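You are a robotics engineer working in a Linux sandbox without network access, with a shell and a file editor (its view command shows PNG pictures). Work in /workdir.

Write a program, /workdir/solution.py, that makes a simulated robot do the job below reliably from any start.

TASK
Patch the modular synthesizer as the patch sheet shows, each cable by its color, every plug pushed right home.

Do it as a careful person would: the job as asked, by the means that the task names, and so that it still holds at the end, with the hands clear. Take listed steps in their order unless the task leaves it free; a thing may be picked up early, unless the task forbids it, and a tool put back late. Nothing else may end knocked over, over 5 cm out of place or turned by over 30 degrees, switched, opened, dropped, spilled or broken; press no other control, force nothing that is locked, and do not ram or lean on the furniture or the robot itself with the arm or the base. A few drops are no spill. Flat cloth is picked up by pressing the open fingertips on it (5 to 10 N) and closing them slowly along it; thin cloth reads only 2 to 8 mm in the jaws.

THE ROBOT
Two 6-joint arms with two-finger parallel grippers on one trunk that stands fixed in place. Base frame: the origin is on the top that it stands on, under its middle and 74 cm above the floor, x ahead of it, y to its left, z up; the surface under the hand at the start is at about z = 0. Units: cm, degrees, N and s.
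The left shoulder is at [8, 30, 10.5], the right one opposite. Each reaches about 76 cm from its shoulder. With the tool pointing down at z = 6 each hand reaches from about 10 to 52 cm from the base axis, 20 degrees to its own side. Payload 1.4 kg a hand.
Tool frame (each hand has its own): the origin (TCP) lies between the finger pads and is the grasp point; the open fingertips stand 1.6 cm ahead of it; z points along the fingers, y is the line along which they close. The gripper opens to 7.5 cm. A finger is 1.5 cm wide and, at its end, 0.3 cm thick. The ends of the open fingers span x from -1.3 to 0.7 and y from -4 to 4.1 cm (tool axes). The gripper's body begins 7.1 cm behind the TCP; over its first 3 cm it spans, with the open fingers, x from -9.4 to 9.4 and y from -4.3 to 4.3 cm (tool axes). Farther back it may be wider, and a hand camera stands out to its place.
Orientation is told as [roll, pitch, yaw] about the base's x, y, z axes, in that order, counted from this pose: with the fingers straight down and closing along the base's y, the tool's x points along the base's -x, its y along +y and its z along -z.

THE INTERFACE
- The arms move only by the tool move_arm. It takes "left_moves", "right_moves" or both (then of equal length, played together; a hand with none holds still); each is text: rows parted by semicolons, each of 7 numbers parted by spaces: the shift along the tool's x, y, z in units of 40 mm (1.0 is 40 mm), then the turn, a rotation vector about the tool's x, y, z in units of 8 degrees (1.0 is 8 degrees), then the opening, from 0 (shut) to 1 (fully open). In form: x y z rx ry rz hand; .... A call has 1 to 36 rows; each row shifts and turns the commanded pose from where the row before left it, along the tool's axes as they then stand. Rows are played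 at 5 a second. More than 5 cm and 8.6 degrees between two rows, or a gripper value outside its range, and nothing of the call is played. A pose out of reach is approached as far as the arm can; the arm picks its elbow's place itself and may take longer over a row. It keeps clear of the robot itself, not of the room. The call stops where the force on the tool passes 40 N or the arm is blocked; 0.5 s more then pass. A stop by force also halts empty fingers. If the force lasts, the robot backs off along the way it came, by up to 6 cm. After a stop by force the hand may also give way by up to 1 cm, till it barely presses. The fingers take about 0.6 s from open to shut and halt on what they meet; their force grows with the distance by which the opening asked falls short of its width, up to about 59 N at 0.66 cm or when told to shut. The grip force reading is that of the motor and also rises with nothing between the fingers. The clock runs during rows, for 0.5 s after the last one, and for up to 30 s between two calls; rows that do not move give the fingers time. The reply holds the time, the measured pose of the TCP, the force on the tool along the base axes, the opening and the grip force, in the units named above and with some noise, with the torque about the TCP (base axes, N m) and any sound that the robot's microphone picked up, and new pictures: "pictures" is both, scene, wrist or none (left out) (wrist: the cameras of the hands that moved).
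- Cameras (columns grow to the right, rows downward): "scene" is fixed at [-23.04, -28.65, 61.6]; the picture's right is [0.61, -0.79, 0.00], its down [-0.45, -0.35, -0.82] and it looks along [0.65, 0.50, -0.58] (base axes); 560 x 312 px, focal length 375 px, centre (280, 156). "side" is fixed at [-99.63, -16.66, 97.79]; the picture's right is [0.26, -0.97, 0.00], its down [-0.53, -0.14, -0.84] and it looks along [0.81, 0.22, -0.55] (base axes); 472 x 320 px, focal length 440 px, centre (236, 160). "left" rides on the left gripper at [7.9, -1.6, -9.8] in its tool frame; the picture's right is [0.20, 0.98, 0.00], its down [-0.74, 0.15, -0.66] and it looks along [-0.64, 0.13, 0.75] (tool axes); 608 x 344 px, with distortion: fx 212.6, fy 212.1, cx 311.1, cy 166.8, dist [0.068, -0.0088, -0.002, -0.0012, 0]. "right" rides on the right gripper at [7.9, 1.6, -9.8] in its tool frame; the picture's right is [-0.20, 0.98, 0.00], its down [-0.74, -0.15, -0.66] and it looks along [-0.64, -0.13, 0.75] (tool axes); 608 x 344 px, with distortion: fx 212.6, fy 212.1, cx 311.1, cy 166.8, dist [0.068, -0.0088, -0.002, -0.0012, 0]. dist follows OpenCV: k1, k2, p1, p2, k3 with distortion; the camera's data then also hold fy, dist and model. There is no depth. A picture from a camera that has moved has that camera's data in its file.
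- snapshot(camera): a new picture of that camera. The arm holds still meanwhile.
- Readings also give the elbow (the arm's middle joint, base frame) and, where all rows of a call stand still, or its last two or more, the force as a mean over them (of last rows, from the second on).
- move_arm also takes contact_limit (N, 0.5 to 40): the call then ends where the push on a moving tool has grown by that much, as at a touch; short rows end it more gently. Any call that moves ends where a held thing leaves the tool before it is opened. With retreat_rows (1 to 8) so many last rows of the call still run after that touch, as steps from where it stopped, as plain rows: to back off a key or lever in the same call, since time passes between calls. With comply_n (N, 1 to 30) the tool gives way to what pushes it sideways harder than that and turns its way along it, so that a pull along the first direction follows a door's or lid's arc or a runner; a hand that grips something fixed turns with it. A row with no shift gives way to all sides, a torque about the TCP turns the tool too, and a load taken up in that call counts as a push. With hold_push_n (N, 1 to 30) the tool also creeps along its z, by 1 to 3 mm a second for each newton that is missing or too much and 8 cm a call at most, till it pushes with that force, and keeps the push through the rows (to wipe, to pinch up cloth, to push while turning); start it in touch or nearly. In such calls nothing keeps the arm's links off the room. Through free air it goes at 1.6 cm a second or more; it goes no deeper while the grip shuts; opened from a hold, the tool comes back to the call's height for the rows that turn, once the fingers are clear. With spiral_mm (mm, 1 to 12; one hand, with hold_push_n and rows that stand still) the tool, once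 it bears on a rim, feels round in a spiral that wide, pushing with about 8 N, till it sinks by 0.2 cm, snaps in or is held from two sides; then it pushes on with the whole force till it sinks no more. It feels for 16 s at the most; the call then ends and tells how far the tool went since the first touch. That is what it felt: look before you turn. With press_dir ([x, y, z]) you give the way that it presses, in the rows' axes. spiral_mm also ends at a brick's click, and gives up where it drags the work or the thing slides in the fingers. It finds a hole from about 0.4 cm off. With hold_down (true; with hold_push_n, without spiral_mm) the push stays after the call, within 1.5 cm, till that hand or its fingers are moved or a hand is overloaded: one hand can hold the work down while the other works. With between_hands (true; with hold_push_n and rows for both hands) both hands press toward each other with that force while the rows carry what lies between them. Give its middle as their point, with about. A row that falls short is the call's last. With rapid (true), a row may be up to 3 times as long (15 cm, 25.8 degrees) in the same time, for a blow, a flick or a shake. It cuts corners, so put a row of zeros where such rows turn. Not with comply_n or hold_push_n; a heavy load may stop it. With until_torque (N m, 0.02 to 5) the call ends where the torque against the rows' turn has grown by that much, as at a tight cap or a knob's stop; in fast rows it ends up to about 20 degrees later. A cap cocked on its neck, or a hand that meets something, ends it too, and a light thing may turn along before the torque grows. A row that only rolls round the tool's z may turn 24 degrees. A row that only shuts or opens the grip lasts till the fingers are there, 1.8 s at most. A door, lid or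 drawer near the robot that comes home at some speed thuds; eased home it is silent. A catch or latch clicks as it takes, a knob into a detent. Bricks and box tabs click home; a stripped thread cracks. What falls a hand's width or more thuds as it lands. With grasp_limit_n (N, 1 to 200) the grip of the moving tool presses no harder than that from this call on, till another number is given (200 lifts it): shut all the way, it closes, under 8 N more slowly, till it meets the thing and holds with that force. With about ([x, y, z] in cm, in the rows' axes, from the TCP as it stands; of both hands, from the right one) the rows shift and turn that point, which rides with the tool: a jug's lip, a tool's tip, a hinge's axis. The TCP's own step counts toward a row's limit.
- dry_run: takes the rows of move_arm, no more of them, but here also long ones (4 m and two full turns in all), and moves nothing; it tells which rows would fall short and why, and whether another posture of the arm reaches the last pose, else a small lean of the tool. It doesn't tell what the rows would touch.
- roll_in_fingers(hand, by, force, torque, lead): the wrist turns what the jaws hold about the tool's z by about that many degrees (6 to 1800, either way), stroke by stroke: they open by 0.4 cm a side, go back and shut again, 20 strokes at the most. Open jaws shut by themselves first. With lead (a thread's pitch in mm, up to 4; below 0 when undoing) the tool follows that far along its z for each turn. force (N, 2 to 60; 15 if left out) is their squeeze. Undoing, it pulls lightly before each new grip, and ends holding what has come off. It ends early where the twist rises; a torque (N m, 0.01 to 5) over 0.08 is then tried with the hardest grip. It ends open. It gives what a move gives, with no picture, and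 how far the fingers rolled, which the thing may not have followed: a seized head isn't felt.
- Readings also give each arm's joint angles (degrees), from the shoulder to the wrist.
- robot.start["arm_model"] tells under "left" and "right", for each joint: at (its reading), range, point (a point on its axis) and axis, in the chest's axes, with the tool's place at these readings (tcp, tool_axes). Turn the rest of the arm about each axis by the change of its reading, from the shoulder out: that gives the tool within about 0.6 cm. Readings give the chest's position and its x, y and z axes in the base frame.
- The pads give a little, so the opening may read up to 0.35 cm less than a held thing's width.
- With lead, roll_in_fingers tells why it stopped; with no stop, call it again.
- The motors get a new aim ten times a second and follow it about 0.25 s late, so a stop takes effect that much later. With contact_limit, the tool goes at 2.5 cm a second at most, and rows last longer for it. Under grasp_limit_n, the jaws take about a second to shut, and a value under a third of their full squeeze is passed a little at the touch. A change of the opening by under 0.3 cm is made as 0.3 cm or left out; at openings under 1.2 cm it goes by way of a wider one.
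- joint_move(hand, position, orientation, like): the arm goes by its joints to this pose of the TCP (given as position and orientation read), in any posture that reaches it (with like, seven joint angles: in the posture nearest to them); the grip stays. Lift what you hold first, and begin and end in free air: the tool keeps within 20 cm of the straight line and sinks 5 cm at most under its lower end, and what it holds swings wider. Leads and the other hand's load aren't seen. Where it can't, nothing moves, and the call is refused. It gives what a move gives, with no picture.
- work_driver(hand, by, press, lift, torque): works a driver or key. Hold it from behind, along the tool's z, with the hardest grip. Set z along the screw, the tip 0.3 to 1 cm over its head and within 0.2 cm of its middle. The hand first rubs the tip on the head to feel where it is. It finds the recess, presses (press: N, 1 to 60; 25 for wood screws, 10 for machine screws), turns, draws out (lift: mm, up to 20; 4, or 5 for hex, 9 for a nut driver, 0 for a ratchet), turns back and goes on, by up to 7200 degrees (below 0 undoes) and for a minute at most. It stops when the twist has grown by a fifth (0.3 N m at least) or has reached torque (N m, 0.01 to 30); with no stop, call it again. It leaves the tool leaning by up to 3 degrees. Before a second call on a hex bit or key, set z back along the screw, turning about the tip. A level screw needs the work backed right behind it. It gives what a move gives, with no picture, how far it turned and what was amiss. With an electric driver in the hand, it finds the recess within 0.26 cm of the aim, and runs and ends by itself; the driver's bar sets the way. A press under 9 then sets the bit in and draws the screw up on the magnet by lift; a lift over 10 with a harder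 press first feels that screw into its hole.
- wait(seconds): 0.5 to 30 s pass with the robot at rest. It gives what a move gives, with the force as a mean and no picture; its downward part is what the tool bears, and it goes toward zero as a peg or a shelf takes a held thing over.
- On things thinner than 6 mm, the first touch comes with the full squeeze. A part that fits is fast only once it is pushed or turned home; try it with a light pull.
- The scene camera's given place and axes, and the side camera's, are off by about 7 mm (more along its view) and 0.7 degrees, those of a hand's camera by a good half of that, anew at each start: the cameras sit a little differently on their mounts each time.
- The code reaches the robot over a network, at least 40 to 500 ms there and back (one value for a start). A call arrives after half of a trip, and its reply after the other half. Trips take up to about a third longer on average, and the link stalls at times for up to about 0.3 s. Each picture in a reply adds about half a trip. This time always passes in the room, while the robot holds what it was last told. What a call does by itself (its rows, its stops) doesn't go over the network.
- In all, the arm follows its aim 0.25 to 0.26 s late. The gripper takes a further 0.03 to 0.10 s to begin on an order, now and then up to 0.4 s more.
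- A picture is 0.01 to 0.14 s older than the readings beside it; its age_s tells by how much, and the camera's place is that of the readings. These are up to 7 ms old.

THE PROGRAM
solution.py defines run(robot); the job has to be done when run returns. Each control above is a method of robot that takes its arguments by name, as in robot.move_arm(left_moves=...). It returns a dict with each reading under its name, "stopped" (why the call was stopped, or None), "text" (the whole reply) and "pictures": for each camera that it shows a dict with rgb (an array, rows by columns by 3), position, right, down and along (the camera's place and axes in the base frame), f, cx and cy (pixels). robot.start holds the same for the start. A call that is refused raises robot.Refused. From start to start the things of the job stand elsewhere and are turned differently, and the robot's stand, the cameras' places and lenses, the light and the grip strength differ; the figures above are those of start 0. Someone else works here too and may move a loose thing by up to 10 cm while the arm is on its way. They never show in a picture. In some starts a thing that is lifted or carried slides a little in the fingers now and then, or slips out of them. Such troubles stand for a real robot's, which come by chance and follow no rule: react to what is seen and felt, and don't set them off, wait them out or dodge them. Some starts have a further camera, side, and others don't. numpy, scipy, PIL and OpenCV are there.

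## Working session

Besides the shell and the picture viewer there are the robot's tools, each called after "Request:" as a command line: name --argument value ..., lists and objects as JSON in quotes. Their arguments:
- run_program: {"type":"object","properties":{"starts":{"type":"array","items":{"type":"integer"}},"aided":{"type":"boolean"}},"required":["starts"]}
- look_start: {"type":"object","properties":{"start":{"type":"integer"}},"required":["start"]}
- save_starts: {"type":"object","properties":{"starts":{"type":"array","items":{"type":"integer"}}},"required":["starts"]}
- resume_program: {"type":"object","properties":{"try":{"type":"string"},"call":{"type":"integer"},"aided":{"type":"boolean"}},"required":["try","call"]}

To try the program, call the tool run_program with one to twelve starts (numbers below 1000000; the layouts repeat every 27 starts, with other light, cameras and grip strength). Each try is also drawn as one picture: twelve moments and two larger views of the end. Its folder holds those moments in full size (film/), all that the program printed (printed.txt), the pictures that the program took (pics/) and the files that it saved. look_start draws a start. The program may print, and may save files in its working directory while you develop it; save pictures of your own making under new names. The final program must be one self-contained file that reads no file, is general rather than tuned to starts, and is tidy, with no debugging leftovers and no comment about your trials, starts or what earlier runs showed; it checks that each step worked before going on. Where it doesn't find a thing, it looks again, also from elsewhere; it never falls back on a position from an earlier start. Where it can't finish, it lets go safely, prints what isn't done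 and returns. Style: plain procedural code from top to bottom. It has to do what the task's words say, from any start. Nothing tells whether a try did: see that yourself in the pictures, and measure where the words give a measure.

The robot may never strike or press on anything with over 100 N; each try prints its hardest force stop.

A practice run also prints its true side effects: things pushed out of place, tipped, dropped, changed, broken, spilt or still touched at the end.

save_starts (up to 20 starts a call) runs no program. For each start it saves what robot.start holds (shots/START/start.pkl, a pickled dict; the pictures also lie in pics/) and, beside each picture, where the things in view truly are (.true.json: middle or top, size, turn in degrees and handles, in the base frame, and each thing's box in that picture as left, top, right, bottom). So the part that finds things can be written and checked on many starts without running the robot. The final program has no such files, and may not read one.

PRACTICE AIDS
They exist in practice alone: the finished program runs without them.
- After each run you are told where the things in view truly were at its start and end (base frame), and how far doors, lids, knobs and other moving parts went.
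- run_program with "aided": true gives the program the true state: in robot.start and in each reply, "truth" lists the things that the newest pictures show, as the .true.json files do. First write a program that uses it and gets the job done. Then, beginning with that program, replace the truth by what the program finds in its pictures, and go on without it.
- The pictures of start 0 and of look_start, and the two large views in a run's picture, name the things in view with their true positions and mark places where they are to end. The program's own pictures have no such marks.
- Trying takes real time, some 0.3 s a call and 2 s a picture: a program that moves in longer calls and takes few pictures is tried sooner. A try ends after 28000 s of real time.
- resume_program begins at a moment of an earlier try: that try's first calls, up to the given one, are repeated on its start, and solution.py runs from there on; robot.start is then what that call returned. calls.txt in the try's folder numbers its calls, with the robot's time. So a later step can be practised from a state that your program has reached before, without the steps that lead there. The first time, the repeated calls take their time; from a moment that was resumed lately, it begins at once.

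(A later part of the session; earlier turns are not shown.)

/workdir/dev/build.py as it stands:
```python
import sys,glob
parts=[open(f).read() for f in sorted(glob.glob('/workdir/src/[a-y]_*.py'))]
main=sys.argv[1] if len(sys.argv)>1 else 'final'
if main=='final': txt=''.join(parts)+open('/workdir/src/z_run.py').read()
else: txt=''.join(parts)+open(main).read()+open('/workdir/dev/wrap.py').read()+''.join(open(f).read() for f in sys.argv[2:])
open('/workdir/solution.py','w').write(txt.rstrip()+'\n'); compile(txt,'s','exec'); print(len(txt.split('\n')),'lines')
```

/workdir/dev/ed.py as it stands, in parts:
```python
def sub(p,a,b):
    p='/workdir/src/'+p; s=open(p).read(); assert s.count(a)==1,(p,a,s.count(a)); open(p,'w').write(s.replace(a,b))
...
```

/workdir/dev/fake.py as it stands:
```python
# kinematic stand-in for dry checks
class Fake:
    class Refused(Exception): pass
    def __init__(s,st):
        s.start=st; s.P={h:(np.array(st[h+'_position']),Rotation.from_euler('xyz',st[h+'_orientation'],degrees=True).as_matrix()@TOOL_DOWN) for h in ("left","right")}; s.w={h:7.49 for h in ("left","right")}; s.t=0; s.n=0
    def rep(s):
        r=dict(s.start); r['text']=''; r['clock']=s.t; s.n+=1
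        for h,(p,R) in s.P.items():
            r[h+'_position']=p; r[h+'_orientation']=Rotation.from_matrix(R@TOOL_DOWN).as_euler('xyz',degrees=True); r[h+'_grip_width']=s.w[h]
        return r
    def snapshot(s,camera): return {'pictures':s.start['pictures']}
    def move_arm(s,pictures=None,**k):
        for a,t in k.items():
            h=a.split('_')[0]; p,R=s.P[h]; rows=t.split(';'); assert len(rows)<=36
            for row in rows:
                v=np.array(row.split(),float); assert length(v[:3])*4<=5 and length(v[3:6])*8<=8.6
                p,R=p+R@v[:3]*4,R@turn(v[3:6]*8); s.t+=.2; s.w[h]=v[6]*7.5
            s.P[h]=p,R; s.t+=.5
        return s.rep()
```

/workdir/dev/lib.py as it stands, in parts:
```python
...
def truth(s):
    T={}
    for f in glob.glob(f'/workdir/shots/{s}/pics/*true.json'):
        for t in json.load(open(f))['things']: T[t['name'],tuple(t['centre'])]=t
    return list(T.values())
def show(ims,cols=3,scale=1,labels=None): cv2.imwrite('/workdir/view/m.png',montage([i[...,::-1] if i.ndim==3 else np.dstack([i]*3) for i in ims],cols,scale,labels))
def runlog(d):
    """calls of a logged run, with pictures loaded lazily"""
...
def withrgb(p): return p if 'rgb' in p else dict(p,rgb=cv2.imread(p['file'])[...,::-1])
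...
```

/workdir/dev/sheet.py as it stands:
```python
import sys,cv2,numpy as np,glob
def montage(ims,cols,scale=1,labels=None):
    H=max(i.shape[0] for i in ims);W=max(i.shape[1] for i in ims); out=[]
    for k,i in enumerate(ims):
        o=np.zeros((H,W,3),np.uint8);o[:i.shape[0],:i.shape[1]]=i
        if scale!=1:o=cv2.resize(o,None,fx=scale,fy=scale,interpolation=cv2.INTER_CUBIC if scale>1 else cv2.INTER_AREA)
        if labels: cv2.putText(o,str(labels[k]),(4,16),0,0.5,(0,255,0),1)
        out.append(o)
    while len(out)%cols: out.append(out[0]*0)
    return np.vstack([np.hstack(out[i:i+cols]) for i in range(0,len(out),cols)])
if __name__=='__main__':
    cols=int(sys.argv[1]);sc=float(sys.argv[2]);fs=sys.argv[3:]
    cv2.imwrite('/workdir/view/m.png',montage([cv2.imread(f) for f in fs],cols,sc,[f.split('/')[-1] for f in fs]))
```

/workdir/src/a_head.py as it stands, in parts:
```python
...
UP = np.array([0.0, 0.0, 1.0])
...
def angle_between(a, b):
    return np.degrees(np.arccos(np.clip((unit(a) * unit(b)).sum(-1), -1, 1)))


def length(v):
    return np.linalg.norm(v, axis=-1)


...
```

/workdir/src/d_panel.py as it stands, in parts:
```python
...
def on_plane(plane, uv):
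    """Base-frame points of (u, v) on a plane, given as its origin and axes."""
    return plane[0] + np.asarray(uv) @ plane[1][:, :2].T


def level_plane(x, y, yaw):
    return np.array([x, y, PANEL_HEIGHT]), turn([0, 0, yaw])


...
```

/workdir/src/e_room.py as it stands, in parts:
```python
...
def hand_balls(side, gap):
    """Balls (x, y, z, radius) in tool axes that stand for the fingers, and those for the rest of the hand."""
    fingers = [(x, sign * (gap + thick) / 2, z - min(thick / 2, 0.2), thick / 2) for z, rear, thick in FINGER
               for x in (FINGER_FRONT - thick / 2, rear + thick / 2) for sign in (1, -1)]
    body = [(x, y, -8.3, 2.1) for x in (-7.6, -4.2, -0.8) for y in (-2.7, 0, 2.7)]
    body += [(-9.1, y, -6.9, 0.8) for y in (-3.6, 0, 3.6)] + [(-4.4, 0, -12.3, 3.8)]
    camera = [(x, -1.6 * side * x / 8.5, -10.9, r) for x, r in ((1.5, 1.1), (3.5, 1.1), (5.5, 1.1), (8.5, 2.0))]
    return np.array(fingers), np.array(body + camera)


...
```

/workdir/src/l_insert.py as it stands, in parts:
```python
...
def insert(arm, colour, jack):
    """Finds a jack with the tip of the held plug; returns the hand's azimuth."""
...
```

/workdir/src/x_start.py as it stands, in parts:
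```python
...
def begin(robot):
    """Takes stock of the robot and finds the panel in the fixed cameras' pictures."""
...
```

```bash
cd /workdir && cat src/k_take.py src/l_insert.py src/x_start.py dev/x2.py dev/hooks.py dev/wrap.py dev/lib.py
```

```text
# ---------------------------------------------------------------- finding and taking plugs

SURE = 0.6  # the likeness from which on a thing counts as a plug


def looker(spot):
    """The arm at work, unless the other is much nearer to a spot."""
    return min(ARMS, key=lambda arm: length(spot - arm.base) + 12 * arm.parked)


def likely_spots(colour):
    """Places to look at for a loose plug of a colour, the likeliest first."""
    if colour in world.last_seen:
        yield world.last_seen[colour]
    for name in world.fixed_cameras:
        for plug, _ in find_plugs([snapshot(name)], colour, flat=True)[:1]:
            yield plug[:3]
    for uv in ((0, -20), (-30, -15), (30, -15), (0, -2), (0, -38)):
        yield on_plane(world.panel, uv) * [1, 1, 0]


def locate(colour):
    """The loose plugs of a colour, seen from two sides, and these two views."""
    for spot in likely_spots(colour):
        views = [look_at(looker(spot), spot, (24, 30, 38), (50, 70, 88))]
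        for _ in range(3):
            found = find_plugs(views[-2:], colour)
            if len(views) > 1 and found and found[0][1] > SURE:
                world.last_seen[colour] = found[0][0][:3]
                return [plug for plug, score in found if score > SURE], views[-2:]
            found = found or find_plugs(views[-1:], colour)
            if not found:
                break
            spot = found[0][0][:3]
            views.append(look_at(looker(spot), spot, (18, 24, 30), (35, 55, 80), views[-2:]))
    raise RuntimeError(f"found no loose {colour} plug")


def obstacles(plug, plugs):
    return standing_rods() + [plug_rod(neighbour) for neighbour in plugs if neighbour is not plug]


def useful_grasp(plugs, costs):
    """The best grasp on one of the plugs, of those that an arm can go on to insert at a known cost, or None."""
    options = [grasp for arm in ARMS for plug in plugs for grasp in grasps(arm, plug, list(costs[arm.name]), obstacles(plug, plugs))]
    return min(options, key=lambda grasp: grasp.cost + costs[grasp.arm.name][grasp.slant], default=None)


def swing(a, b):
    """The least rotation that takes one direction to another."""
    return turn(unit(np.cross(a, b)) * angle_between(a, b))


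def in_world(arm, held):
    p, R = true_pose(arm)
    return np.concatenate([p + held[..., :3] @ R.T, held[..., 3:] @ R.T], -1)


def fit_held(arm, view, colour):
    """The plug in the tool's axes, corrected by a view as far as that can tell, and how well it fits."""
    sight = unit((arm.held[:3] - arm.mount[0]) * [1, 0, 1])
    changes = np.array([[*(0.5 * np.cross(sight, [0, 1, 0])), 0, 0, 0], [0, 0.08, 0, 0, 0, 0], [0, 0, 0, 0, 0.04, 0]])

    def score(shares):
        plugs = in_world(arm, normal_plugs(arm.held + shares @ changes))
        return (likeness(view, colour, plugs) + likeness(view, colour, plugs, True)) / 2 - 0.005 * (shares ** 2).sum(-1)

    best, top = climb(score, np.zeros(3), np.ones(3))
    return normal_plugs(arm.held + best @ changes), top


def take(grasp, colour, views):
    """Closes the fingers on a plug, looking at it anew on the way, and lifts it."""
    arm, plug, R, gap = grasp.arm, grasp.plug, grasp.R, gap_for(grasp.plug)
    take_turn(arm)
    arm.gap = gap
    travel(arm, [joints_of(arm, grasp_place(plug, R, gap)[0] + 5 * way_out(R), R)], picture=True)
    for off in (2.2, 0):
        views = [*views, see(arm)]
        refit, score = fit_plug(views[-1:] if lies_flat(plug) else views, colour, plug, (0.35, 0.08))
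        if likeness(views[-1], colour, refit[None])[0] < 0.4:
            raise RuntimeError("the plug is not where it was")
        if lies_flat(refit):
            refit = normal_plugs(refit * [1, 1, 1, 1, 1, 0])
        plug, R = refit, swing(plug[3:], refit[3:]) @ R
        follow(arm, line_to(arm, grasp_place(plug, R, gap)[0] + off * way_out(R), R), speed=0.3, picture=off > 0)
    if lies_flat(plug):
        press(arm, true_pose(arm)[0], [(0.4, 0, 0.7), (0.8, 0, 0.7), (0.8, 0, 0.7)])
    p, R = true_pose(arm)
    middle = (plug[:3] - p) @ R
    if lies_flat(plug):
        middle += R[2] * (PLUG_RADIUS + lowest_finger(p, R, gap) - plug[2])
    grip(arm, 0)
    if not 0.85 < arm.width < 1.35:
        raise RuntimeError("the fingers did not close on the plug's body")
    arm.held = normal_plugs(np.r_[middle, plug[3:] @ R] * [1, 0, 1, 1, 0, 1])
    arm.taken_as = R
    withdraw(arm, 4)


def clutter(views, colour, points):
    """How much of other cables the views show around points on the table, from 0 to 1."""
    shown = [np.max([tint(view, c) for c in COLOURS if c != colour], 0) * view["free"] for view in views]
    ring = np.vstack([heading(np.arange(0, 360, 15)) * radius for radius in (1, 2, 3, 4)])
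    return np.max([sample(image, project(view, points[:, None] + ring)).mean(1) for view, image in zip(views, shown)], 0) ** 0.5


def flat_grasp_costs(plugs, costs):
    """Roughly, what it would cost to take and insert each of many plugs that lie on the table."""
    slant, best = 57, np.full(len(plugs), 30.0)
    for arm in ARMS:
        azimuth = np.degrees(np.arctan2(plugs[:, 4], plugs[:, 3]))
        R = pointing(azimuth[:, None] + [-20, 0, 20], 90 - slant, 180)
        q = joints_of(arm, plugs[:, None, :3] + UP, R)
        cramped = np.maximum(12 - joint_room(q).min(1), 0) + 4 * np.maximum(2.5 - clearance(arm, q[:, 1], 3.0, [], on_table=True), 0)
        best = np.minimum(best, costs[arm.name].get(slant, 30) + 0.5 * cramped)
    return best


def lay_down(arm, colour, costs, views=()):
    """Draws the held plug to a place on the table where it can be taken for its jack, and lets it go."""
    plug, R = in_world(arm, arm.held), arm.taken_as
    way = unit(R @ arm.held[3:] * [1, 1, 0])
    spots = np.column_stack(grid(np.arange(4, 56, 2.5), np.arange(-62, 63, 2.5), [PLUG_RADIUS]))
    drags = (spots - plug[:3]) * [1, 1, 0]
    swerve = np.degrees(np.arctan2(np.cross(way, drags)[:, 2], drags @ way))
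    turns = about_axis(2, swerve * (1 - np.exp(-length(drags) / 12)))
    R = turns @ R
    p = spots - R @ arm.held[:3]
    p[:, 2] -= np.minimum(lowest_finger(p, R, 1.2), (p + R @ (arm.held[:3] + TIP * arm.held[3:]))[:, 2]) - 0.5
    cost = flat_grasp_costs(np.hstack([spots, turns @ way]), costs) + 0.06 * length(drags) + 0.015 * np.abs(swerve)
    cost += np.maximum(8 - length(drags), 0) + world.dice.uniform(0, 0.7, len(spots))
    for jack in (jack for jack, owner in world.filled.items() if owner == colour):
        cost += 2 * np.maximum(length(spots - jack_place(jack)) - 22, 0)
    if views:
        cost += 6 * clutter(views, colour, spots)
    ahead = p + UP * 3 - unit(drags) * np.minimum(length(drags) / 2, 8)[:, None]
    q, before = joints_of(arm, p, R), joints_of(arm, ahead, R)
    fit = np.flatnonzero((np.minimum(joint_room(q), joint_room(before)) > 5) & (synth_distance(spots) > 5))
    fit = fit[np.minimum(*(clearance(arm, x[fit], 3.0, standing_rods(), on_table=True) for x in (q, before))) > 1]
    fit = fit[np.argsort(cost[fit])[:12]]
    best = fit[travel(arm, before[fit])]
    follow(arm, line_to(arm, p[best], R[best]), speed=0.4)
    grip(arm, 3.0)
    arm.held, world.last_seen[colour] = None, spots[best]
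    withdraw(arm, 5)


def fetch(colour, jack):
    """Gets a plug into a hand that can insert it, first moving it if it lies awkwardly; returns that arm."""
    costs = {arm.name: insertion_costs(arm, jack) for arm in ARMS}
    for _ in range(5):
        plugs, views = locate(colour)
        grasp = useful_grasp(plugs, costs)
        if grasp:
            take(grasp, colour, views)
            return grasp.arm
        options = [grasp for arm in ARMS for plug in plugs for grasp in grasps(arm, plug, ANY_SLANTS, obstacles(plug, plugs))]
        if not options:
            raise RuntimeError("the plug is out of reach")
        grasp = min(options, key=lambda grasp: grasp.cost + 0.03 * angle_between(grasp.R[:, 2], -UP))
        take(grasp, colour, views)
        lay_down(grasp.arm, colour, costs, views)
    raise RuntimeError("the plug will not lie within reach")


# ---------------------------------------------------------------- inserting plugs

HOVER = 0.8  # the tip's height over the panel from which it is set down
STROKES = (0.35, -0.55, 0.7, -0.85, 1.0, -1.1, 0.6)  # the joints' play and give take up about half a centimetre of each


def tip_of(arm):
    plug = in_world(arm, arm.held)
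    return plug[:3] + TIP * plug[3:]


def check_held(arm, colour):
    """Looks at the panel and at the plug in the fingers."""
    held, score = fit_held(arm, see(arm), colour)
    if arm.width < 0.85 or score < 0.15:
        raise RuntimeError("the plug has slipped")
    arm.held = held


def peck(arm, target):
    """Sets the tip down on the panel and rubs it sideways, so that it drops into a hole nearby; tells where it ends."""
    for _ in range(3):
        tip = tip_of(arm)
        fall = joint_ways(arm, tip)[1]
        miss = target + fall * HOVER / fall[2] - tip
        if length(miss - fall * miss[2] / fall[2]) > 0.08 or abs(miss[2]) > 0.4:
            nudge(arm, tip, miss)
    sink = tip_of(arm)[2] - PANEL_HEIGHT + 0.35
    steps = [(sink * share, 0, 0.7) for share in (0.5, 0.75, 1, 1)] + [(sink, 0, 2.5)]
    steps += [(sink, stroke, 2.5) for stroke in STROKES for _ in range(3)] + [(sink, 0, push) for push in (2.5, 5, 6, 6, 6)]
    if not press(arm, tip_of(arm), steps):
        raise RuntimeError("the arm was stopped")
    relax(arm, picture=True)
    see(arm)
    return tip_of(arm)


def insert(arm, colour, jack):
    """Finds a jack with the tip of the held plug; returns the hand's azimuth."""
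    azimuths = insertions(arm, arm.held, jack)[0]
    azimuth = azimuths[travel(arm, joints_of(arm, *upright_pose(arm.held, jack_place(jack) + UP * 4.5, azimuths)), picture=True)]
    check_held(arm, colour)
    # Pictures tell least about where the tip is along the line of sight, so that is the way to search.
    offsets = np.arange(-1.2, 1.21, 0.04)
    chances = 1 / (1 + (offsets / 0.3) ** 2) ** 2
    for _ in range(10):
        shift = offsets[np.argmax(blur(chances, 2))] * heading(azimuth)
        follow(arm, line_to(arm, *upright_pose(arm.held, jack_place(jack) + shift + UP * HOVER, azimuth)), speed=0.3, picture=True)
        check_held(arm, colour)
        miss = peck(arm, jack_place(jack) + shift) - jack_place(jack)
        if miss[2] < -0.15:
            world.filled[jack] = colour
            return azimuth
        chances *= 1 - 0.93 * np.exp(-((offsets - miss @ heading(azimuth)) / 0.14) ** 4)
    raise RuntimeError("the plug did not find the jack")


def push_in(arm, jack):
    """Pushes ever harder, as far as the arm can, until the plug snaps home; tells whether it did."""
    most = min(strength(arm, true_joints(arm), jack_place(jack)), FIRM)
    for push in np.unique(np.minimum([11, 18, 24, FIRM], most)):
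        whole = press(arm, jack_place(jack), [(0.1, stroke, push) for stroke in (0, 0.1, 0.1, -0.1, -0.1, 0, 0)])
        snapped = "snap" in world.heard
        if snapped or not whole:
            break
    relax(arm)
    grip(arm, 2.6)
    arm.held = None
    return snapped


def regrip(arm, jack, azimuth):
    """Takes a plug that stands in its jack from more above, where the arm can push harder; tells whether it is there."""
    get_in_step(arm)
    held = held_at(pushing_slant(arm, jack, np.array([azimuth]))[0][0])
    follow(arm, line_to(arm, *upright_pose(held, jack_place(jack) - UP * 0.6, azimuth)), speed=0.4, picture=True)
    see(arm)
    follow(arm, line_to(arm, *upright_pose(held, jack_place(jack) - UP * 0.6, azimuth)), speed=0.4)
    grip(arm, 0)
    return 0.85 < arm.width < 1.35


def plug_in(colour, jack):
    arm = fetch(colour, jack)
    azimuth = insert(arm, colour, jack)
    home = push_in(arm, jack)
    for _ in range(2):
        if not home and regrip(arm, jack, azimuth):
            home = push_in(arm, jack)
    grip(arm, 2.6)
    withdraw(arm, 5, picture=True)
    see(arm)
    world.last_seen[colour] = jack_place(jack) * [1, 1, 0] - 8 * world.panel[1][:, 1]
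    return home


# ---------------------------------------------------------------- the job

def begin(robot):
    """Takes stock of the robot and finds the panel in the fixed cameras' pictures."""
    world.robot, world.dice = robot, np.random.default_rng(1)
    world.filled, world.last_seen, world.balance = {}, {}, {}
    world.fixed_cameras = [name for name in ("scene", "side") if name in robot.start["pictures"]]
    for index, arm in enumerate(ARMS):
        arm.drawn = SimpleNamespace(base=np.array([6, 30 * arm.side, 10.5]), axes=np.eye(3))
        arm.states = 3 + index * len(ARM_DOUBT) + np.arange(len(ARM_DOUBT))
        arm.q, arm.held, arm.parked, arm.in_step, arm.calibrated = None, None, False, True, False
        arm.lag, arm.way = np.array([-FRICTION, FRICTION]), np.zeros(6)
    take_reply(robot.start)
    for arm in ARMS:
        p, R = tool_pose(arm.drawn, arm.q)
        view = view_of(arm.name, robot.start["pictures"][arm.name])
        arm.drawn.mount = (view["p"] - p) @ R, R.T @ view["R"]
        arm.aim, arm.gap = arm.q, min(arm.width, FULL_GAP)
    fixed = [view_of(name, robot.start["pictures"][name]) for name in world.fixed_cameras]
    _, place = max((find_panel(view) for view in fixed), key=lambda match: match[0])
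    set_state(np.r_[place, ARM_GUESS, ARM_GUESS])
    world.doubt = np.diag(np.r_[3, 3, 2.5, ARM_DOUBT, ARM_DOUBT] ** 2)
    world.room = world.panel
    for arm in ARMS:
        centres, radii = robot_balls(arm, arm.q, FULL_GAP)
        arm.wall = max(21.0, float((in_axes(world.room, centres)[:, 1] + radii).max()))


PATCH={'yellow':(0,2),'red':(2,4),'green':(1,6),'blue':(4,8),'white':(6,9)}
def run(robot):
    begin(robot)
    for arm in sorted(ARMS,key=lambda a:-length(a.base-world.panel[0])): calibrate(arm)
    pin_panel()
    for colour,(o,i) in PATCH.items():
        for jack in (('out',o),('in',i)):
            plug_in(colour,jack)

# ======== hooks
def _truth(colour):
    T=world.reply.get('truth') or []
    T=T.get('things',[]) if isinstance(T,dict) else T
    return [(t['centre'],t['yaw'],t.get('tilt')) for t in T if t['name']==colour+' plug']
def _short(x):
    if isinstance(x,SimpleNamespace): return getattr(x,'name',None) or f'<{x.arm.name} {x.slant:.0f} c{x.cost:.1f} {x.plug}>'
    if isinstance(x,dict): return ('view'+('+' if 'marks' in x else '-')) if 'rgb' in x else 'dict'
    if isinstance(x,(list,tuple)): return '['+' '.join(_short(y) for y in x[:6])+']'
    if isinstance(x,(float,np.floating)): return f'{x:.2f}'
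    if isinstance(x,np.ndarray) and x.size>12: return f'array{x.shape}'
    return str(x)
def _hook(name,extra=None):
    if name not in globals(): return
    f=globals()[name]
    def g(*a,**k):
        try: r=f(*a,**k)
        except RuntimeError as e: note(name,_short(a),'RAISED',e); raise
        note(name,_short(a),'->',_short(r),*(extra(r,*a,**k) if extra else ())); return r
    globals()[name]=g
def _sum(): return dict(state=world.state.copy(),filled=dict(world.filled))
def _k_see(r,arm): keep('see',arm=arm.name,p=r['p'],R=r['R'],marks='marks' in r,held=arm.held,width=arm.width,pose=true_pose(arm),**_sum()); return ()
_see0=see
def see(arm):
    before=hand_camera(arm); r=_see0(arm); _k_see(r,arm)
    note('   see',arm.name,len(r['marks'][0]) if 'marks' in r else '-',r['p']-before['p'],f"{length(turn_of(r['R']@before['R'].T)):.2f}"); return r
for _n in ('calibrate','useful_grasp','find_plugs','insert','plug_in','push_in','regrip','rake','read_sheet','seat_depth','back_off','park','refind_panel'): _hook(_n)
_hook('locate',lambda r,c,*k:(_truth(c),))
_hook('lay_down',lambda r,a,c,*k:(world.last_seen[c],_truth(c)))
_hook('take',lambda r,g,c,v:(g.arm.held,g.arm.width))
_hook('fit_held',lambda r,a,v,c,*k:(_truth(c),))
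def _rel(a,t):
    d=unit(true_pose(a)[1][:,2]*[1,1,0]); j=min(JACK_UV,key=lambda j:length(jack_place(j)-t)); m=tip_of(a)-jack_place(j); return np.array([m@d,m@np.cross(UP,d),m[2]])
_hook('peck',lambda r,a,t,*k:('rel',_rel(a,t)))
_hook('grip',lambda r,a,*k,**kk:(a.width,))
_SNAPS={}
def _ncalls(): return sum(1 for e in _LOG if e[0]=='call')+_BASE[0]
def _plain(x):
    if x is LEFT or x is RIGHT: return ('arm',x.name)
    if isinstance(x,(list,tuple)) and any(isinstance(y,dict) for y in x): return None
    return x if not isinstance(x,SimpleNamespace) else None
def _snapper(name):
    if name not in globals(): return
    f=globals()[name]
    def g(*a,**k):
        w={n:v for n,v in vars(world).items() if n not in('robot','reply')}
        _SNAPS.setdefault(_ncalls(),_pk.dumps((name,[_plain(x) for x in a],w,vars(LEFT),vars(RIGHT)))); note('>>',name,_short(a)); return f(*a,**k)
    globals()[name]=g
for _n in ('locate','insert','inspect'): _snapper(_n)
_dump0=dump
def dump(): _dump0(); _pk.dump(_SNAPS,open('snaps.pkl','wb'))
def restore(robot,run_name,call):
    name,a,w,l,r=_pk.loads(_pk.load(open(f'/workdir/runs/{run_name}/snaps.pkl','rb'))[call])
    vars(world).update(w); vars(LEFT).update(l); vars(RIGHT).update(r); world.robot=robot; world.reply=dict(robot.start,pictures={}); _BASE[0]=call
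    if 'clock' in robot.start: take_reply(world.reply)
    else: take_reply(robot.wait(seconds=0.5))
    return [(LEFT if x[1]=='left' else RIGHT) if isinstance(x,tuple) and x[0]=='arm' else x for x in a]

# ======== dev wrapper
import pickle as _pk, time as _tm, traceback as _tb, os as _os
np.set_printoptions(suppress=True, precision=2, linewidth=200)
_LOG = []
_OUT = [None]
_BASE = [0]
def note(*a):
    if _OUT[0] is None: _OUT[0] = open('notes.txt', 'w')
    print(f'[{sum(1 for e in _LOG if e[0] == "call")+_BASE[0]} t{world.reply.get("clock",0):.0f}]', *a, file=_OUT[0], flush=True)
def keep(tag, **k): _LOG.append(('keep', tag, k))
class _Proxy:
    def __init__(s, r): s.r = r; s.start = r.start; s.Refused = r.Refused; _LOG.append(('start', r.start))
    def __getattr__(s, n):
        def f(**k):
            try: r = getattr(s.r, n)(**k)
            except s.r.Refused as e:
                _LOG.append(('call', n, k, {'refused': str(e)})); note('REFUSED', n, e); raise
            c = dict(r); c['pictures'] = {a: {x: y for x, y in p.items() if x != 'rgb'} for a, p in r.get('pictures', {}).items()}
            if 'truth' in c: c['truth'] = [{x: t.get(x) for x in ('name', 'centre', 'yaw', 'tilt')} for t in c['truth'] if 'plug' in t['name'] or 'synth' in t['name']]
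            c['text'] = c.get('text', '')[:0]
            _LOG.append(('call', n, k, c))
            if r.get('stopped') or 'out of reach' in r.get('text',''): note('STOP', r['stopped'], [l for l in r['text'].split('\n') if 'out of reach' in l])
            if r.get('heard'): note('heard', r['heard'])
            return r
        return f
def dump(): _pk.dump(_LOG, open('log.pkl', 'wb'))
_run = run
def run(robot):
    t = _tm.process_time()
    try: _run(_Proxy(robot))
    except Exception:
        note(_tb.format_exc()); print('CRASH', _tb.format_exc()[-150:])
    dump(); print('cpu', round(_tm.process_time() - t), 'calls', sum(1 for e in _LOG if e[0] == 'call'))
import glob,pickle,json,time,sys
import numpy as np
np.set_printoptions(suppress=True,linewidth=200,precision=2)
for f in sorted(glob.glob('/workdir/src/[a-y]_*.py')): exec(compile(open(f).read(),f,'exec'))
from sheet import montage
def load(s): return pickle.load(open(f'/workdir/shots/{s}/start.pkl','rb'))
def truth(s):
    T={}
    for f in glob.glob(f'/workdir/shots/{s}/pics/*true.json'):
        for t in json.load(open(f))['things']: T[t['name'],tuple(t['centre'])]=t
    return list(T.values())
def show(ims,cols=3,scale=1,labels=None): cv2.imwrite('/workdir/view/m.png',montage([i[...,::-1] if i.ndim==3 else np.dstack([i]*3) for i in ims],cols,scale,labels))
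def runlog(d):
    """calls of a logged run, with pictures loaded lazily"""
    import os
    d=d if d.startswith('/') else glob.glob(f'/workdir/runs/{d}*')[0]
    L=pickle.load(open(d+'/log.pkl','rb')); files=sorted(f for f in glob.glob(d+'/pics/*.png') if not os.path.basename(f).startswith('000'))
    files.sort(key=lambda f:int(os.path.basename(f).split('_')[0])); k=0
    for e in L:
        if e[0]=='call':
            for n,p in e[3].get('pictures',{}).items():
                assert files[k].endswith(n+'.png'),(files[k],n); p['file']=files[k]; k+=1
    return L
def withrgb(p): return p if 'rgb' in p else dict(p,rgb=cv2.imread(p['file'])[...,::-1])
def replay(name,upto=10**9):
    """runs the filter over a logged run; yields (call number, view, reply)"""
    L=runlog(name); begin(Fake(L[0][1])); n=0
    for e in L[1:]:
        if e[0]!='call': continue
        n+=1; r=e[3]
        if n>upto: return
        if 'clock' in r:
            before=[a.q for a in ARMS]; take_reply(dict(r,pictures={}))
            for a,b in zip(ARMS,before): a.way=np.clip(a.way+(a.q-b)/0.3,-1,1)
        for a in ARMS:
            if a.name in r.get('pictures',{}):
                world.reply['pictures']={a.name:withrgb(r['pictures'][a.name])}; yield n,a,r
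exec(open('/workdir/dev/fake.py').read())
def draw_plug(im,view,plug,col=(255,0,255),k=1,off=(0,0)):
    a,_=outline_pixels(view,plug[None],0.)
    for p in np.vstack([a[0],project(view,(plug[:3]+TIP*plug[3:])[None])]): cv2.circle(im,tuple(np.round((p-off+.5)*k*8-4).astype(int).tolist()),8,col,-1,cv2.LINE_AA,3)
def crop_plug(view,plugs,half=45,k=3,gain=1):
    c=np.clip(np.round(project(view,plugs[0][None,:3])[0]).astype(int),half,np.array(view['grey'].shape[::-1])-half)-half
    im=cv2.resize(np.uint8(255*(view['rgb'][c[1]:c[1]+2*half,c[0]:c[0]+2*half]/255.)**(1/gain)),None,fx=k,fy=k,interpolation=cv2.INTER_CUBIC)
    for p,col in zip(plugs,((255,0,255),(0,255,255),(0,255,0))): draw_plug(im,view,p,col,k,c)
    return im
def loadview(v,f):
    rgb=np.ascontiguousarray(cv2.imread(f)[...,::-1]); return dict(v,rgb=rgb,grey=rgb.astype(np.float32).mean(2))
```

```bash
cd /workdir && grep -vE "   see|find_plugs" runs/028_start5/notes.txt | grep -vE '^\s+(File|\^|~|return|try|raise|_run)' | cut -c1-250 | tail -30; ls runs/028_start5/pics | tail -20; tail -12 runs/028_start5/calls.txt | cut -c1-200
```

```text
[1 t5] park [left] -> None
[4 t15] calibrate [right] -> None
[5 t20] park [right] -> None
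[8 t32] calibrate [left] -> None
[8 t32] >> locate [yellow]
[13 t43] locate [yellow] -> [[[21.81 19.41  0.7  -0.83 -0.55 -0.06] [19.83 22.65  0.68 -0.83 -0.55 -0.02]] [view+ view+]] [([20.1, 22.3, 0.6], -58.0, 90), ([22.1, 19.1, 0.6], -58.0, 90)]
[13 t43] useful_grasp [[[21.81 19.41  0.7  -0.83 -0.55 -0.06] [19.83 22.65  0.68 -0.83 -0.55 -0.02]] dict] -> <left 52 c1.8 [21.81 19.41  0.7  -0.83 -0.55 -0.06]>
[18 t55] grip [left 0] -> None 0.95
[19 t57] take [<left 52 c1.8 [21.81 19.41  0.7  -0.83 -0.55 -0.06]> yellow [view+ view+]] -> None [-0.13  0.    1.44  0.76  0.    0.65] 0.95
[19 t57] >> insert [left yellow [out 0]]
[20 t63] fit_held [left view+ yellow] -> [[-0.1  -0.11  1.45  0.76 -0.07  0.65] 0.45] [([37.1, 23.9, 0.6], -98.0, 90), ([46.2, 18.1, 11.5], -105.0, 5)]
[21 t65] fit_held [left view+ yellow] -> [[-0.05 -0.08  1.49  0.76 -0.02  0.65] 0.44] [([37.1, 23.9, 0.6], -97.0, 90), ([46.7, 18.3, 8.1], -105.0, 3)]
[25 t70] STOP stopped in row 24 (left hand): the held thing left the tool; the commanded pose is now the measured one []
[25 t76] peck [left [45.44 18.67  5.  ]] RAISED the arm was stopped
[25 t76] insert [left yellow [out 0]] RAISED the arm was stopped
[25 t76] plug_in [yellow [out 0]] RAISED the arm was stopped
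[25 t76] Traceback (most recent call last):
    plug_in(colour,jack)
    azimuth = insert(arm, colour, jack)
    _SNAPS.setdefault(_ncalls(),_pk.dumps((name,[_plain(x) for x in a],w,vars(LEFT),vars(RIGHT)))); note('>>',name,_short(a)); return f(*a,**k)
    miss = peck(arm, jack_place(jack) + shift) - jack_place(jack)
RuntimeError: the arm was stopped

012_left.json
012_left.png
014_scene.json
014_scene.png
015_left.json
015_left.png
016_side.json
016_side.png
017_left.json
017_left.png
019_left.json
019_left.png
020_left.json
020_left.png
022_left.json
022_left.png
028_left.json
028_left.png
030_left.json
030_left.png
14 47.4 s move_arm
15 49.9 s move_arm
16 52.2 s move_arm
17 53.5 s move_arm
18 54.8 s move_arm
19 57.1 s move_arm
20 62.6 s move_arm
21 65.2 s move_arm
22 67.2 s move_arm
23 68.8 s move_arm
24 70.4 s move_arm
25 76.0 s move_arm
```

```bash
cd /workdir/dev && cat > t19.py <<'E'
from lib import *
import sys
name=sys.argv[1]
L=runlog(name); begin(Fake(L[0][1]))
n=0; last=None; ims=[]; labs=[]
for e in L[1:]:
    if e[0]=='call':
        n+=1; last=e[3]
        if 'clock' in last:
            print(n,last['clock'],last['left_grip_width'],last['left_grip_force'],last['left_contact_force'],last['left_position'],[ (t['centre'],t['yaw'],t['tilt']) for t in last.get('truth',[]) if 'yellow' in t['name']]) if n>13 else None
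        for k,p in last.get('pictures',{}).items():
            if k=='left' and n>14: ims.append(withrgb(p)['rgb'][100:344,180:440]); labs.append(str(n))
    elif e[0]=='keep' and e[1]=='see' and n>14:
        p,R=e[2]['pose']
        for t in last['truth']:
            if 'yellow' in t['name'] and length(np.array(t['centre'])-p)<8: print('    in tool',(np.array(t['centre'])-p)@R, 'R z',R[:,2],'y',R[:,1])
show(ims,4,1.5,labs)
E
python3 t19.py 028
```

```text
14 47.4 2.95 0.1 [-1.0, 0.0, -1.0] [22.99, 19.85, 5.79] [([20.1, 22.3, 0.6], -58.0, 90), ([22.1, 19.1, 0.6], -58.0, 90)]
15 49.9 2.95 0.1 [-1.2, 0.1, 0.3] [22.69, 19.61, 2.86] [([20.1, 22.3, 0.6], -58.0, 90), ([22.1, 19.1, 0.6], -58.0, 90)]
    in tool [-1.18  3.27  3.23] R z [-0.52 -0.33 -0.79] y [-0.53  0.85 -0.  ]
    in tool [-1.16 -0.5   3.24] R z [-0.52 -0.33 -0.79] y [-0.53  0.85 -0.  ]
16 52.2 2.95 0.0 [1.0, 1.9, 4.1] [22.19, 19.17, 1.42] [([20.1, 22.3, 0.6], -58.0, 90), ([22.1, 19.1, 0.6], -58.0, 90)]
17 53.5 2.92 0.0 [-0.4, 3.0, 14.1] [22.15, 19.25, 1.4] [([20.1, 22.3, 0.6], -58.0, 90), ([22.1, 19.1, 0.6], -58.0, 90)]
18 54.8 0.95 59.0 [-0.7, 0.2, 12.4] [22.4, 19.07, 1.33] [([20.1, 22.3, 0.6], -59.0, 90), ([22.3, 18.7, 0.6], -52.0, 91)]
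19 57.1 0.95 58.1 [-0.4, -0.5, -0.3] [23.08, 19.68, 5.07] [([20.1, 22.3, 0.6], -59.0, 90), ([22.9, 19.2, 4.1], -52.0, 91)]
20 62.6 0.93 59.6 [-0.8, 0.4, -0.7] [44.18, 18.11, 14.74] [([37.1, 23.9, 0.6], -98.0, 90), ([46.2, 18.1, 11.5], -105.0, 5)]
    in tool [-0.58 -0.32  2.6 ] R z [ 0.72 -0.21 -0.66] y [0.29 0.96 0.01]
21 65.2 0.93 58.7 [0.6, 0.0, 0.8] [44.59, 18.04, 11.31] [([37.1, 23.9, 0.6], -97.0, 90), ([46.7, 18.3, 8.1], -105.0, 3)]
    in tool [-0.57 -0.29  2.57] R z [ 0.74 -0.17 -0.65] y [0.28 0.96 0.07]
22 67.2 0.93 59.2 [1.4, -0.3, -0.1] [44.54, 17.92, 11.36] [([37.1, 23.9, 0.6], -97.0, 90), ([46.6, 18.1, 8.1], -105.0, 3)]
23 68.8 0.93 58.7 [-1.1, -0.4, -1.1] [44.51, 17.91, 11.41] [([37.1, 23.9, 0.6], -97.0, 90), ([46.6, 18.0, 8.2], -106.0, 3)]
24 70.4 0.93 58.7 [0.0, 0.0, -0.1] [44.47, 17.74, 11.39] [([37.1, 23.9, 0.6], -97.0, 90), ([46.5, 17.8, 8.2], -106.0, 3)]
25 76.0 0.0 41.2 [-0.8, 0.0, 0.9] [43.68, 16.85, 9.03] [([37.2, 23.7, 0.6], -93.0, 90), ([50.6, 10.8, 6.4], -63.0, 60)]
```

View /workdir/view/m.png

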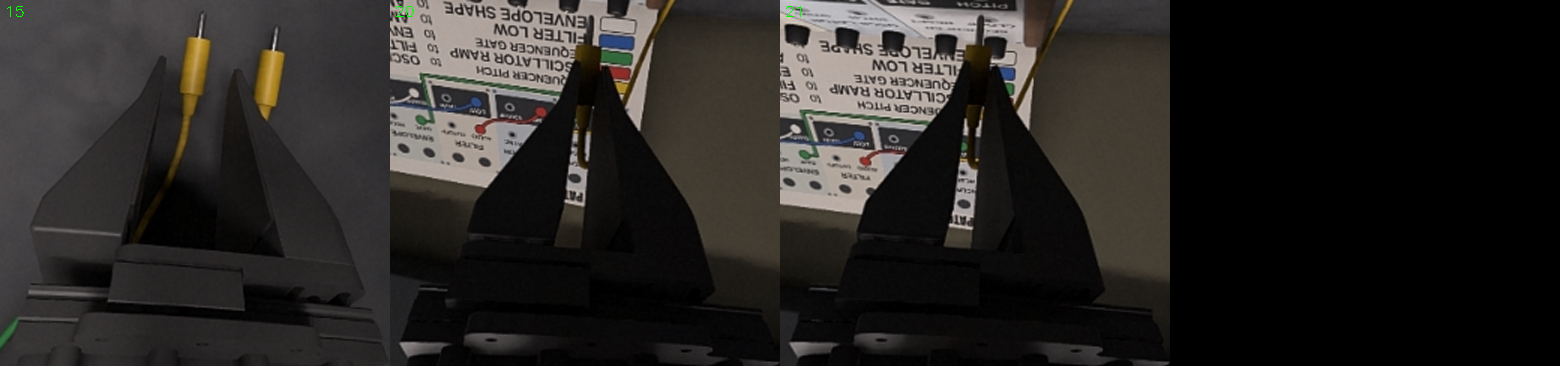

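```bash
cd /workdir/dev && cat > t19.py <<'E'
from lib import *
import sys
def true_plug(t):
    return np.array(t['centre'])
for name in sys.argv[1:]:
    L=runlog(name); begin(Fake(L[0][1]))
    syn=[t for t in truth(5) if 'synth' in t['name']][0]
    n=0; last=None; k=0
    print(name,syn['centre'],syn['yaw'])
    for e in L[1:]:
        if e[0]=='call':
            n+=1
            if 'clock' in e[3]: last=e[3]
        elif e[0]=='keep' and e[1]=='see' and 'pose' in e[2] and last and 'truth' in last:
            p,R=e[2]['pose']; st=e[2]['state']
            mine=level_plane(*st[:3]); tr=level_plane(*syn['centre'][:2],syn['yaw'])
            for t in last['truth']:
                c=on_plane(mine,((np.array(t['centre'])-tr[0])@tr[1])[:2])*[1,1,0]+UP*t['centre'][2]
                if 'yellow' in t['name'] and length(c-p)<4.5 and k<5: k+=1; print('  ',n,'in tool',(c-p)@R,'tilt',round(angle_between(R[:,2],-UP)),'w',e[2]['width'],'held',e[2]['held'],t['tilt'], 'panel',st[:3])
E
python3 t19.py 023 024 025 026 027 028 2>&1 | cut -c1-200
```

```text
023 [49.9, 1.1, 3.2] -91.0
   14 in tool [-0.52 -0.08  3.45] tilt 34 w 2.95 held None 90 panel [ 49.54   1.63 -90.38]
   19 in tool [ 0.02 -0.06  1.5 ] tilt 54 w 1.07 held [-0.01 -0.    1.21  0.82 -0.    0.58] 1 panel [ 49.54   1.63 -90.38]
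   23 in tool [ 0.01 -0.08  1.5 ] tilt 56 w 1.07 held [-0.04 -0.04  1.21  0.83  0.01  0.56] 1 panel [ 49.54   1.63 -90.38]
   28 in tool [ 0.05 -0.04  1.53] tilt 55 w 1.07 held [-0.08 -0.04  1.24  0.82  0.01  0.58] 2 panel [ 49.54   1.63 -90.38]
   32 in tool [ 0.1  -0.03  1.51] tilt 55 w 1.07 held [-0.08 -0.04  1.24  0.82  0.01  0.58] 1 panel [ 49.54   1.63 -90.38]
024 [49.9, 1.1, 3.2] -91.0
   8 in tool [-0.26 -0.09  3.53] tilt 34 w 2.95 held None 90 panel [ 48.09   1.64 -90.7 ]
   13 in tool [ 0.1  -0.05  1.62] tilt 56 w 1.05 held [ 0.04 -0.    1.23  0.82 -0.    0.57] 1 panel [ 48.09   1.64 -90.7 ]
   14 in tool [ 0.05 -0.1   1.61] tilt 54 w 1.05 held [-0.02 -0.06  1.31  0.8   0.    0.6 ] 2 panel [ 48.09   1.64 -90.7 ]
   28 in tool [ 0.12 -0.07  1.62] tilt 52 w 1.05 held [-0.02 -0.06  1.31  0.8   0.    0.6 ] 3 panel [ 48.09   1.64 -90.7 ]
   30 in tool [ 0.01 -0.03  1.65] tilt 53 w 1.05 held [-0.02 -0.06  1.31  0.8   0.    0.6 ] 3 panel [ 48.09   1.64 -90.7 ]
Traceback (most recent call last):
  File "/workdir/dev/t19.py", line 6, in <module>
    L=runlog(name); begin(Fake(L[0][1]))
                    ~~~~~^^^^^^^^^^^^^^^
  File "/workdir/src/x_start.py", line 16, in begin
    view = view_of(arm.name, robot.start["pictures"][arm.name])
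                             ~~~~~~~~~~~~~~~~~~~~~~~^^^^^^^^^^
KeyError: 'left'
```

```bash
cd /workdir/dev && sed -i 's/; begin(Fake(L\[0\]\[1\]))$//' t19.py && python3 t19.py 025 026 027 028 2>&1 | cut -c1-200
```

```text
025 [49.9, 1.1, 3.2] -91.0
   1 in tool [ 0.04 -0.08  1.55] tilt 56 w 1.05 held [ 0.04 -0.    1.23  0.82 -0.    0.57] 0 panel [ 48.09   1.64 -90.7 ]
   2 in tool [-0.   -0.06  1.65] tilt 54 w 1.05 held [-0.01 -0.07  1.27  0.81 -0.    0.59] 2 panel [ 48.09   1.64 -90.7 ]
   28 in tool [ 0.02 -0.09  1.58] tilt 53 w 1.05 held [-0.01 -0.07  1.27  0.81 -0.    0.59] 12 panel [ 48.09   1.64 -90.7 ]
   30 in tool [ 0.09 -0.04  1.54] tilt 54 w 1.05 held [-0.01 -0.07  1.27  0.81 -0.    0.59] 11 panel [ 48.09   1.64 -90.7 ]
   44 in tool [ 0.02 -0.12  1.57] tilt 54 w 1.05 held [-0.01 -0.07  1.27  0.81 -0.    0.59] 17 panel [ 48.09   1.64 -90.7 ]
026 [49.9, 1.1, 3.2] -91.0
   1 in tool [ 0.04 -0.08  1.55] tilt 56 w 1.05 held [ 0.04 -0.    1.23  0.82 -0.    0.57] 0 panel [ 48.09   1.64 -90.7 ]
   2 in tool [ 0.08 -0.09  1.66] tilt 54 w 1.05 held [-0.02 -0.06  1.28  0.82 -0.01  0.58] 1 panel [ 48.09   1.64 -90.7 ]
   16 in tool [ 0.09 -0.02  1.66] tilt 54 w 1.05 held [-0.02 -0.06  1.28  0.82 -0.01  0.58] 2 panel [ 48.09   1.64 -90.7 ]
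   21 in tool [ 0.12 -0.04  1.62] tilt 55 w 1.05 held [-0.02 -0.06  1.28  0.82 -0.01  0.58] 1 panel [ 48.09   1.64 -90.7 ]
   29 in tool [ 0.06 -0.04  1.58] tilt 53 w 1.05 held [-0.02 -0.06  1.28  0.82 -0.01  0.58] 3 panel [ 48.09   1.64 -90.7 ]
027 [49.9, 1.1, 3.2] -91.0
   1 in tool [ 0.08 -0.06  1.64] tilt 56 w 1.05 held [ 0.04 -0.    1.23  0.82 -0.    0.57] 1 panel [ 48.09   1.64 -90.7 ]
   2 in tool [ 0.04 -0.09  1.68] tilt 55 w 1.05 held [ 0.02 -0.07  1.24  0.82 -0.    0.58] 1 panel [ 48.09   1.64 -90.7 ]
   15 in tool [ 0.07 -0.05  1.54] tilt 54 w 1.05 held [ 0.02 -0.07  1.24  0.82 -0.    0.58] 2 panel [ 48.09   1.64 -90.7 ]
   17 in tool [ 0.04 -0.04  1.57] tilt 55 w 1.05 held [ 0.02 -0.07  1.24  0.82 -0.    0.58] 1 panel [ 48.09   1.64 -90.7 ]
   31 in tool [-0.01 -0.1   1.65] tilt 54 w 1.05 held [ 0.02 -0.07  1.24  0.82 -0.    0.58] 3 panel [ 48.09   1.64 -90.7 ]
028 [49.9, 1.1, 3.2] -91.0
   15 in tool [-0.86 -0.04  3.48] tilt 38 w 2.95 held None 90 panel [ 49.53   1.6  -90.36]
   20 in tool [-0.13 -0.04  2.1 ] tilt 49 w 0.93 held [-0.13  0.    1.44  0.76  0.    0.65] 5 panel [ 49.53   1.6  -90.36]
   21 in tool [-0.11  0.    2.07] tilt 49 w 0.93 held [-0.1  -0.11  1.45  0.76 -0.07  0.65] 3 panel [ 49.53   1.6  -90.36]
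```

```bash
cd /workdir && cat dev/ed.py && python3 - <<'E'
import sys; sys.path.insert(0,'dev')
from ed import *
sub('e_room','(-9.1, y, -6.9, 0.8)','(-9.3, y, -5.5, 0.8)') if False else None
E
sed -i 's/(-9.1, y, -6.9, 0.8)/(-9.3, y, -5.5, 0.8)/' src/e_room.py && sed -i 's/if not 0.85 < arm.width < 1.35:\n        raise RuntimeError("the fingers did/XX/' src/k_take.py && python3 dev/build.py dev/x2.py dev/hooks.py
```

```text
def sub(p,a,b):
    p='/workdir/src/'+p; s=open(p).read(); assert s.count(a)==1,(p,a,s.count(a)); open(p,'w').write(s.replace(a,b))
def cut(p,a,b,new):
    p='/workdir/src/'+p; s=open(p).read(); i=s.index(a); j=s.index(b,i) if b else len(s); open(p,'w').write(s[:i]+new+s[j:])
1506 lines
```

Request:
run_program --starts '[5]' --aided true

```text
start 5: the program ran to its end; ended at 382 s after 130 calls; force stops 0; side effects: md case is still touched; picture: runs/029_start5/film.png
truly, at the start (base frame, cm): yellow patch cable middle [31.2, 25.2, 0.3]; yellow plug middle [20.1, 22.3, 0.6], turned -58.0 degrees; yellow plug middle [22.1, 19.1, 0.6], turned -58.0 degrees; red patch cable middle [36.6, 43.5, 0.3]; red plug middle [25.3, 43.8, 0.6], turned -82.0 degrees; red plug middle [25.8, 40.0, 0.6], turned -82.0 degrees; green patch cable middle [46.0, 23.5, 0.3]; green plug middle [33.6, 24.9, 0.6], turned -95.0 degrees; green plug middle [33.3, 21.1, 0.6], turned -95.0 degrees; blue patch cable middle [52.5, -29.5, 0.3]; blue plug middle [41.4, -32.0, 0.6], turned -67.0 degrees; blue plug middle [42.9, -35.5, 0.6], turned -67.0 degrees; white patch cable middle [36.1, -17.3, 0.3]; white plug middle [25.7, -12.7, 0.6], turned -80.0 degrees; white plug middle [26.4, -16.4, 0.6], turned -80.0 degrees; modular synthesizer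 middle [49.9, 1.1, 3.2], turned -91.0 degrees
truly, at the end (base frame, cm): yellow patch cable middle [50.2, 10.0, 8.7]; yellow plug middle [45.9, 18.2, 6.2], turned -106.0 degrees; yellow plug middle [49.7, 10.6, 6.2], turned -36.0 degrees; red patch cable middle [54.4, 11.4, 9.0]; red plug middle [45.8, 10.6, 6.2], turned -112.0 degrees; red plug middle [54.2, 23.3, 2.4], turned -67.0 degrees; green patch cable middle [45.9, 23.3, 0.3]; green plug middle [33.4, 24.0, 0.6], turned -92.0 degrees; green plug middle [33.2, 21.1, 0.6], turned -95.0 degrees; blue patch cable middle [52.5, -29.5, 0.3]; blue plug middle [41.4, -32.0, 0.6], turned -67.0 degrees; blue plug middle [42.9, -35.5, 0.6], turned -67.0 degrees; white patch cable middle [36.1, -17.3, 0.3]; white plug middle [25.7, -12.7, 0.6], turned -80.0 degrees; white plug middle [26.4, -16.4, 0.6], turned -80.0 degrees; modular synthesizer middle [49.9, 1.1, 3.2], turned -91.0 degrees
CRASH  line 1210, in take
    raise RuntimeError("the fingers did not close on the plug's body")
RuntimeError: the fingers did not close on the plug's body

cpu 14 calls 130
```

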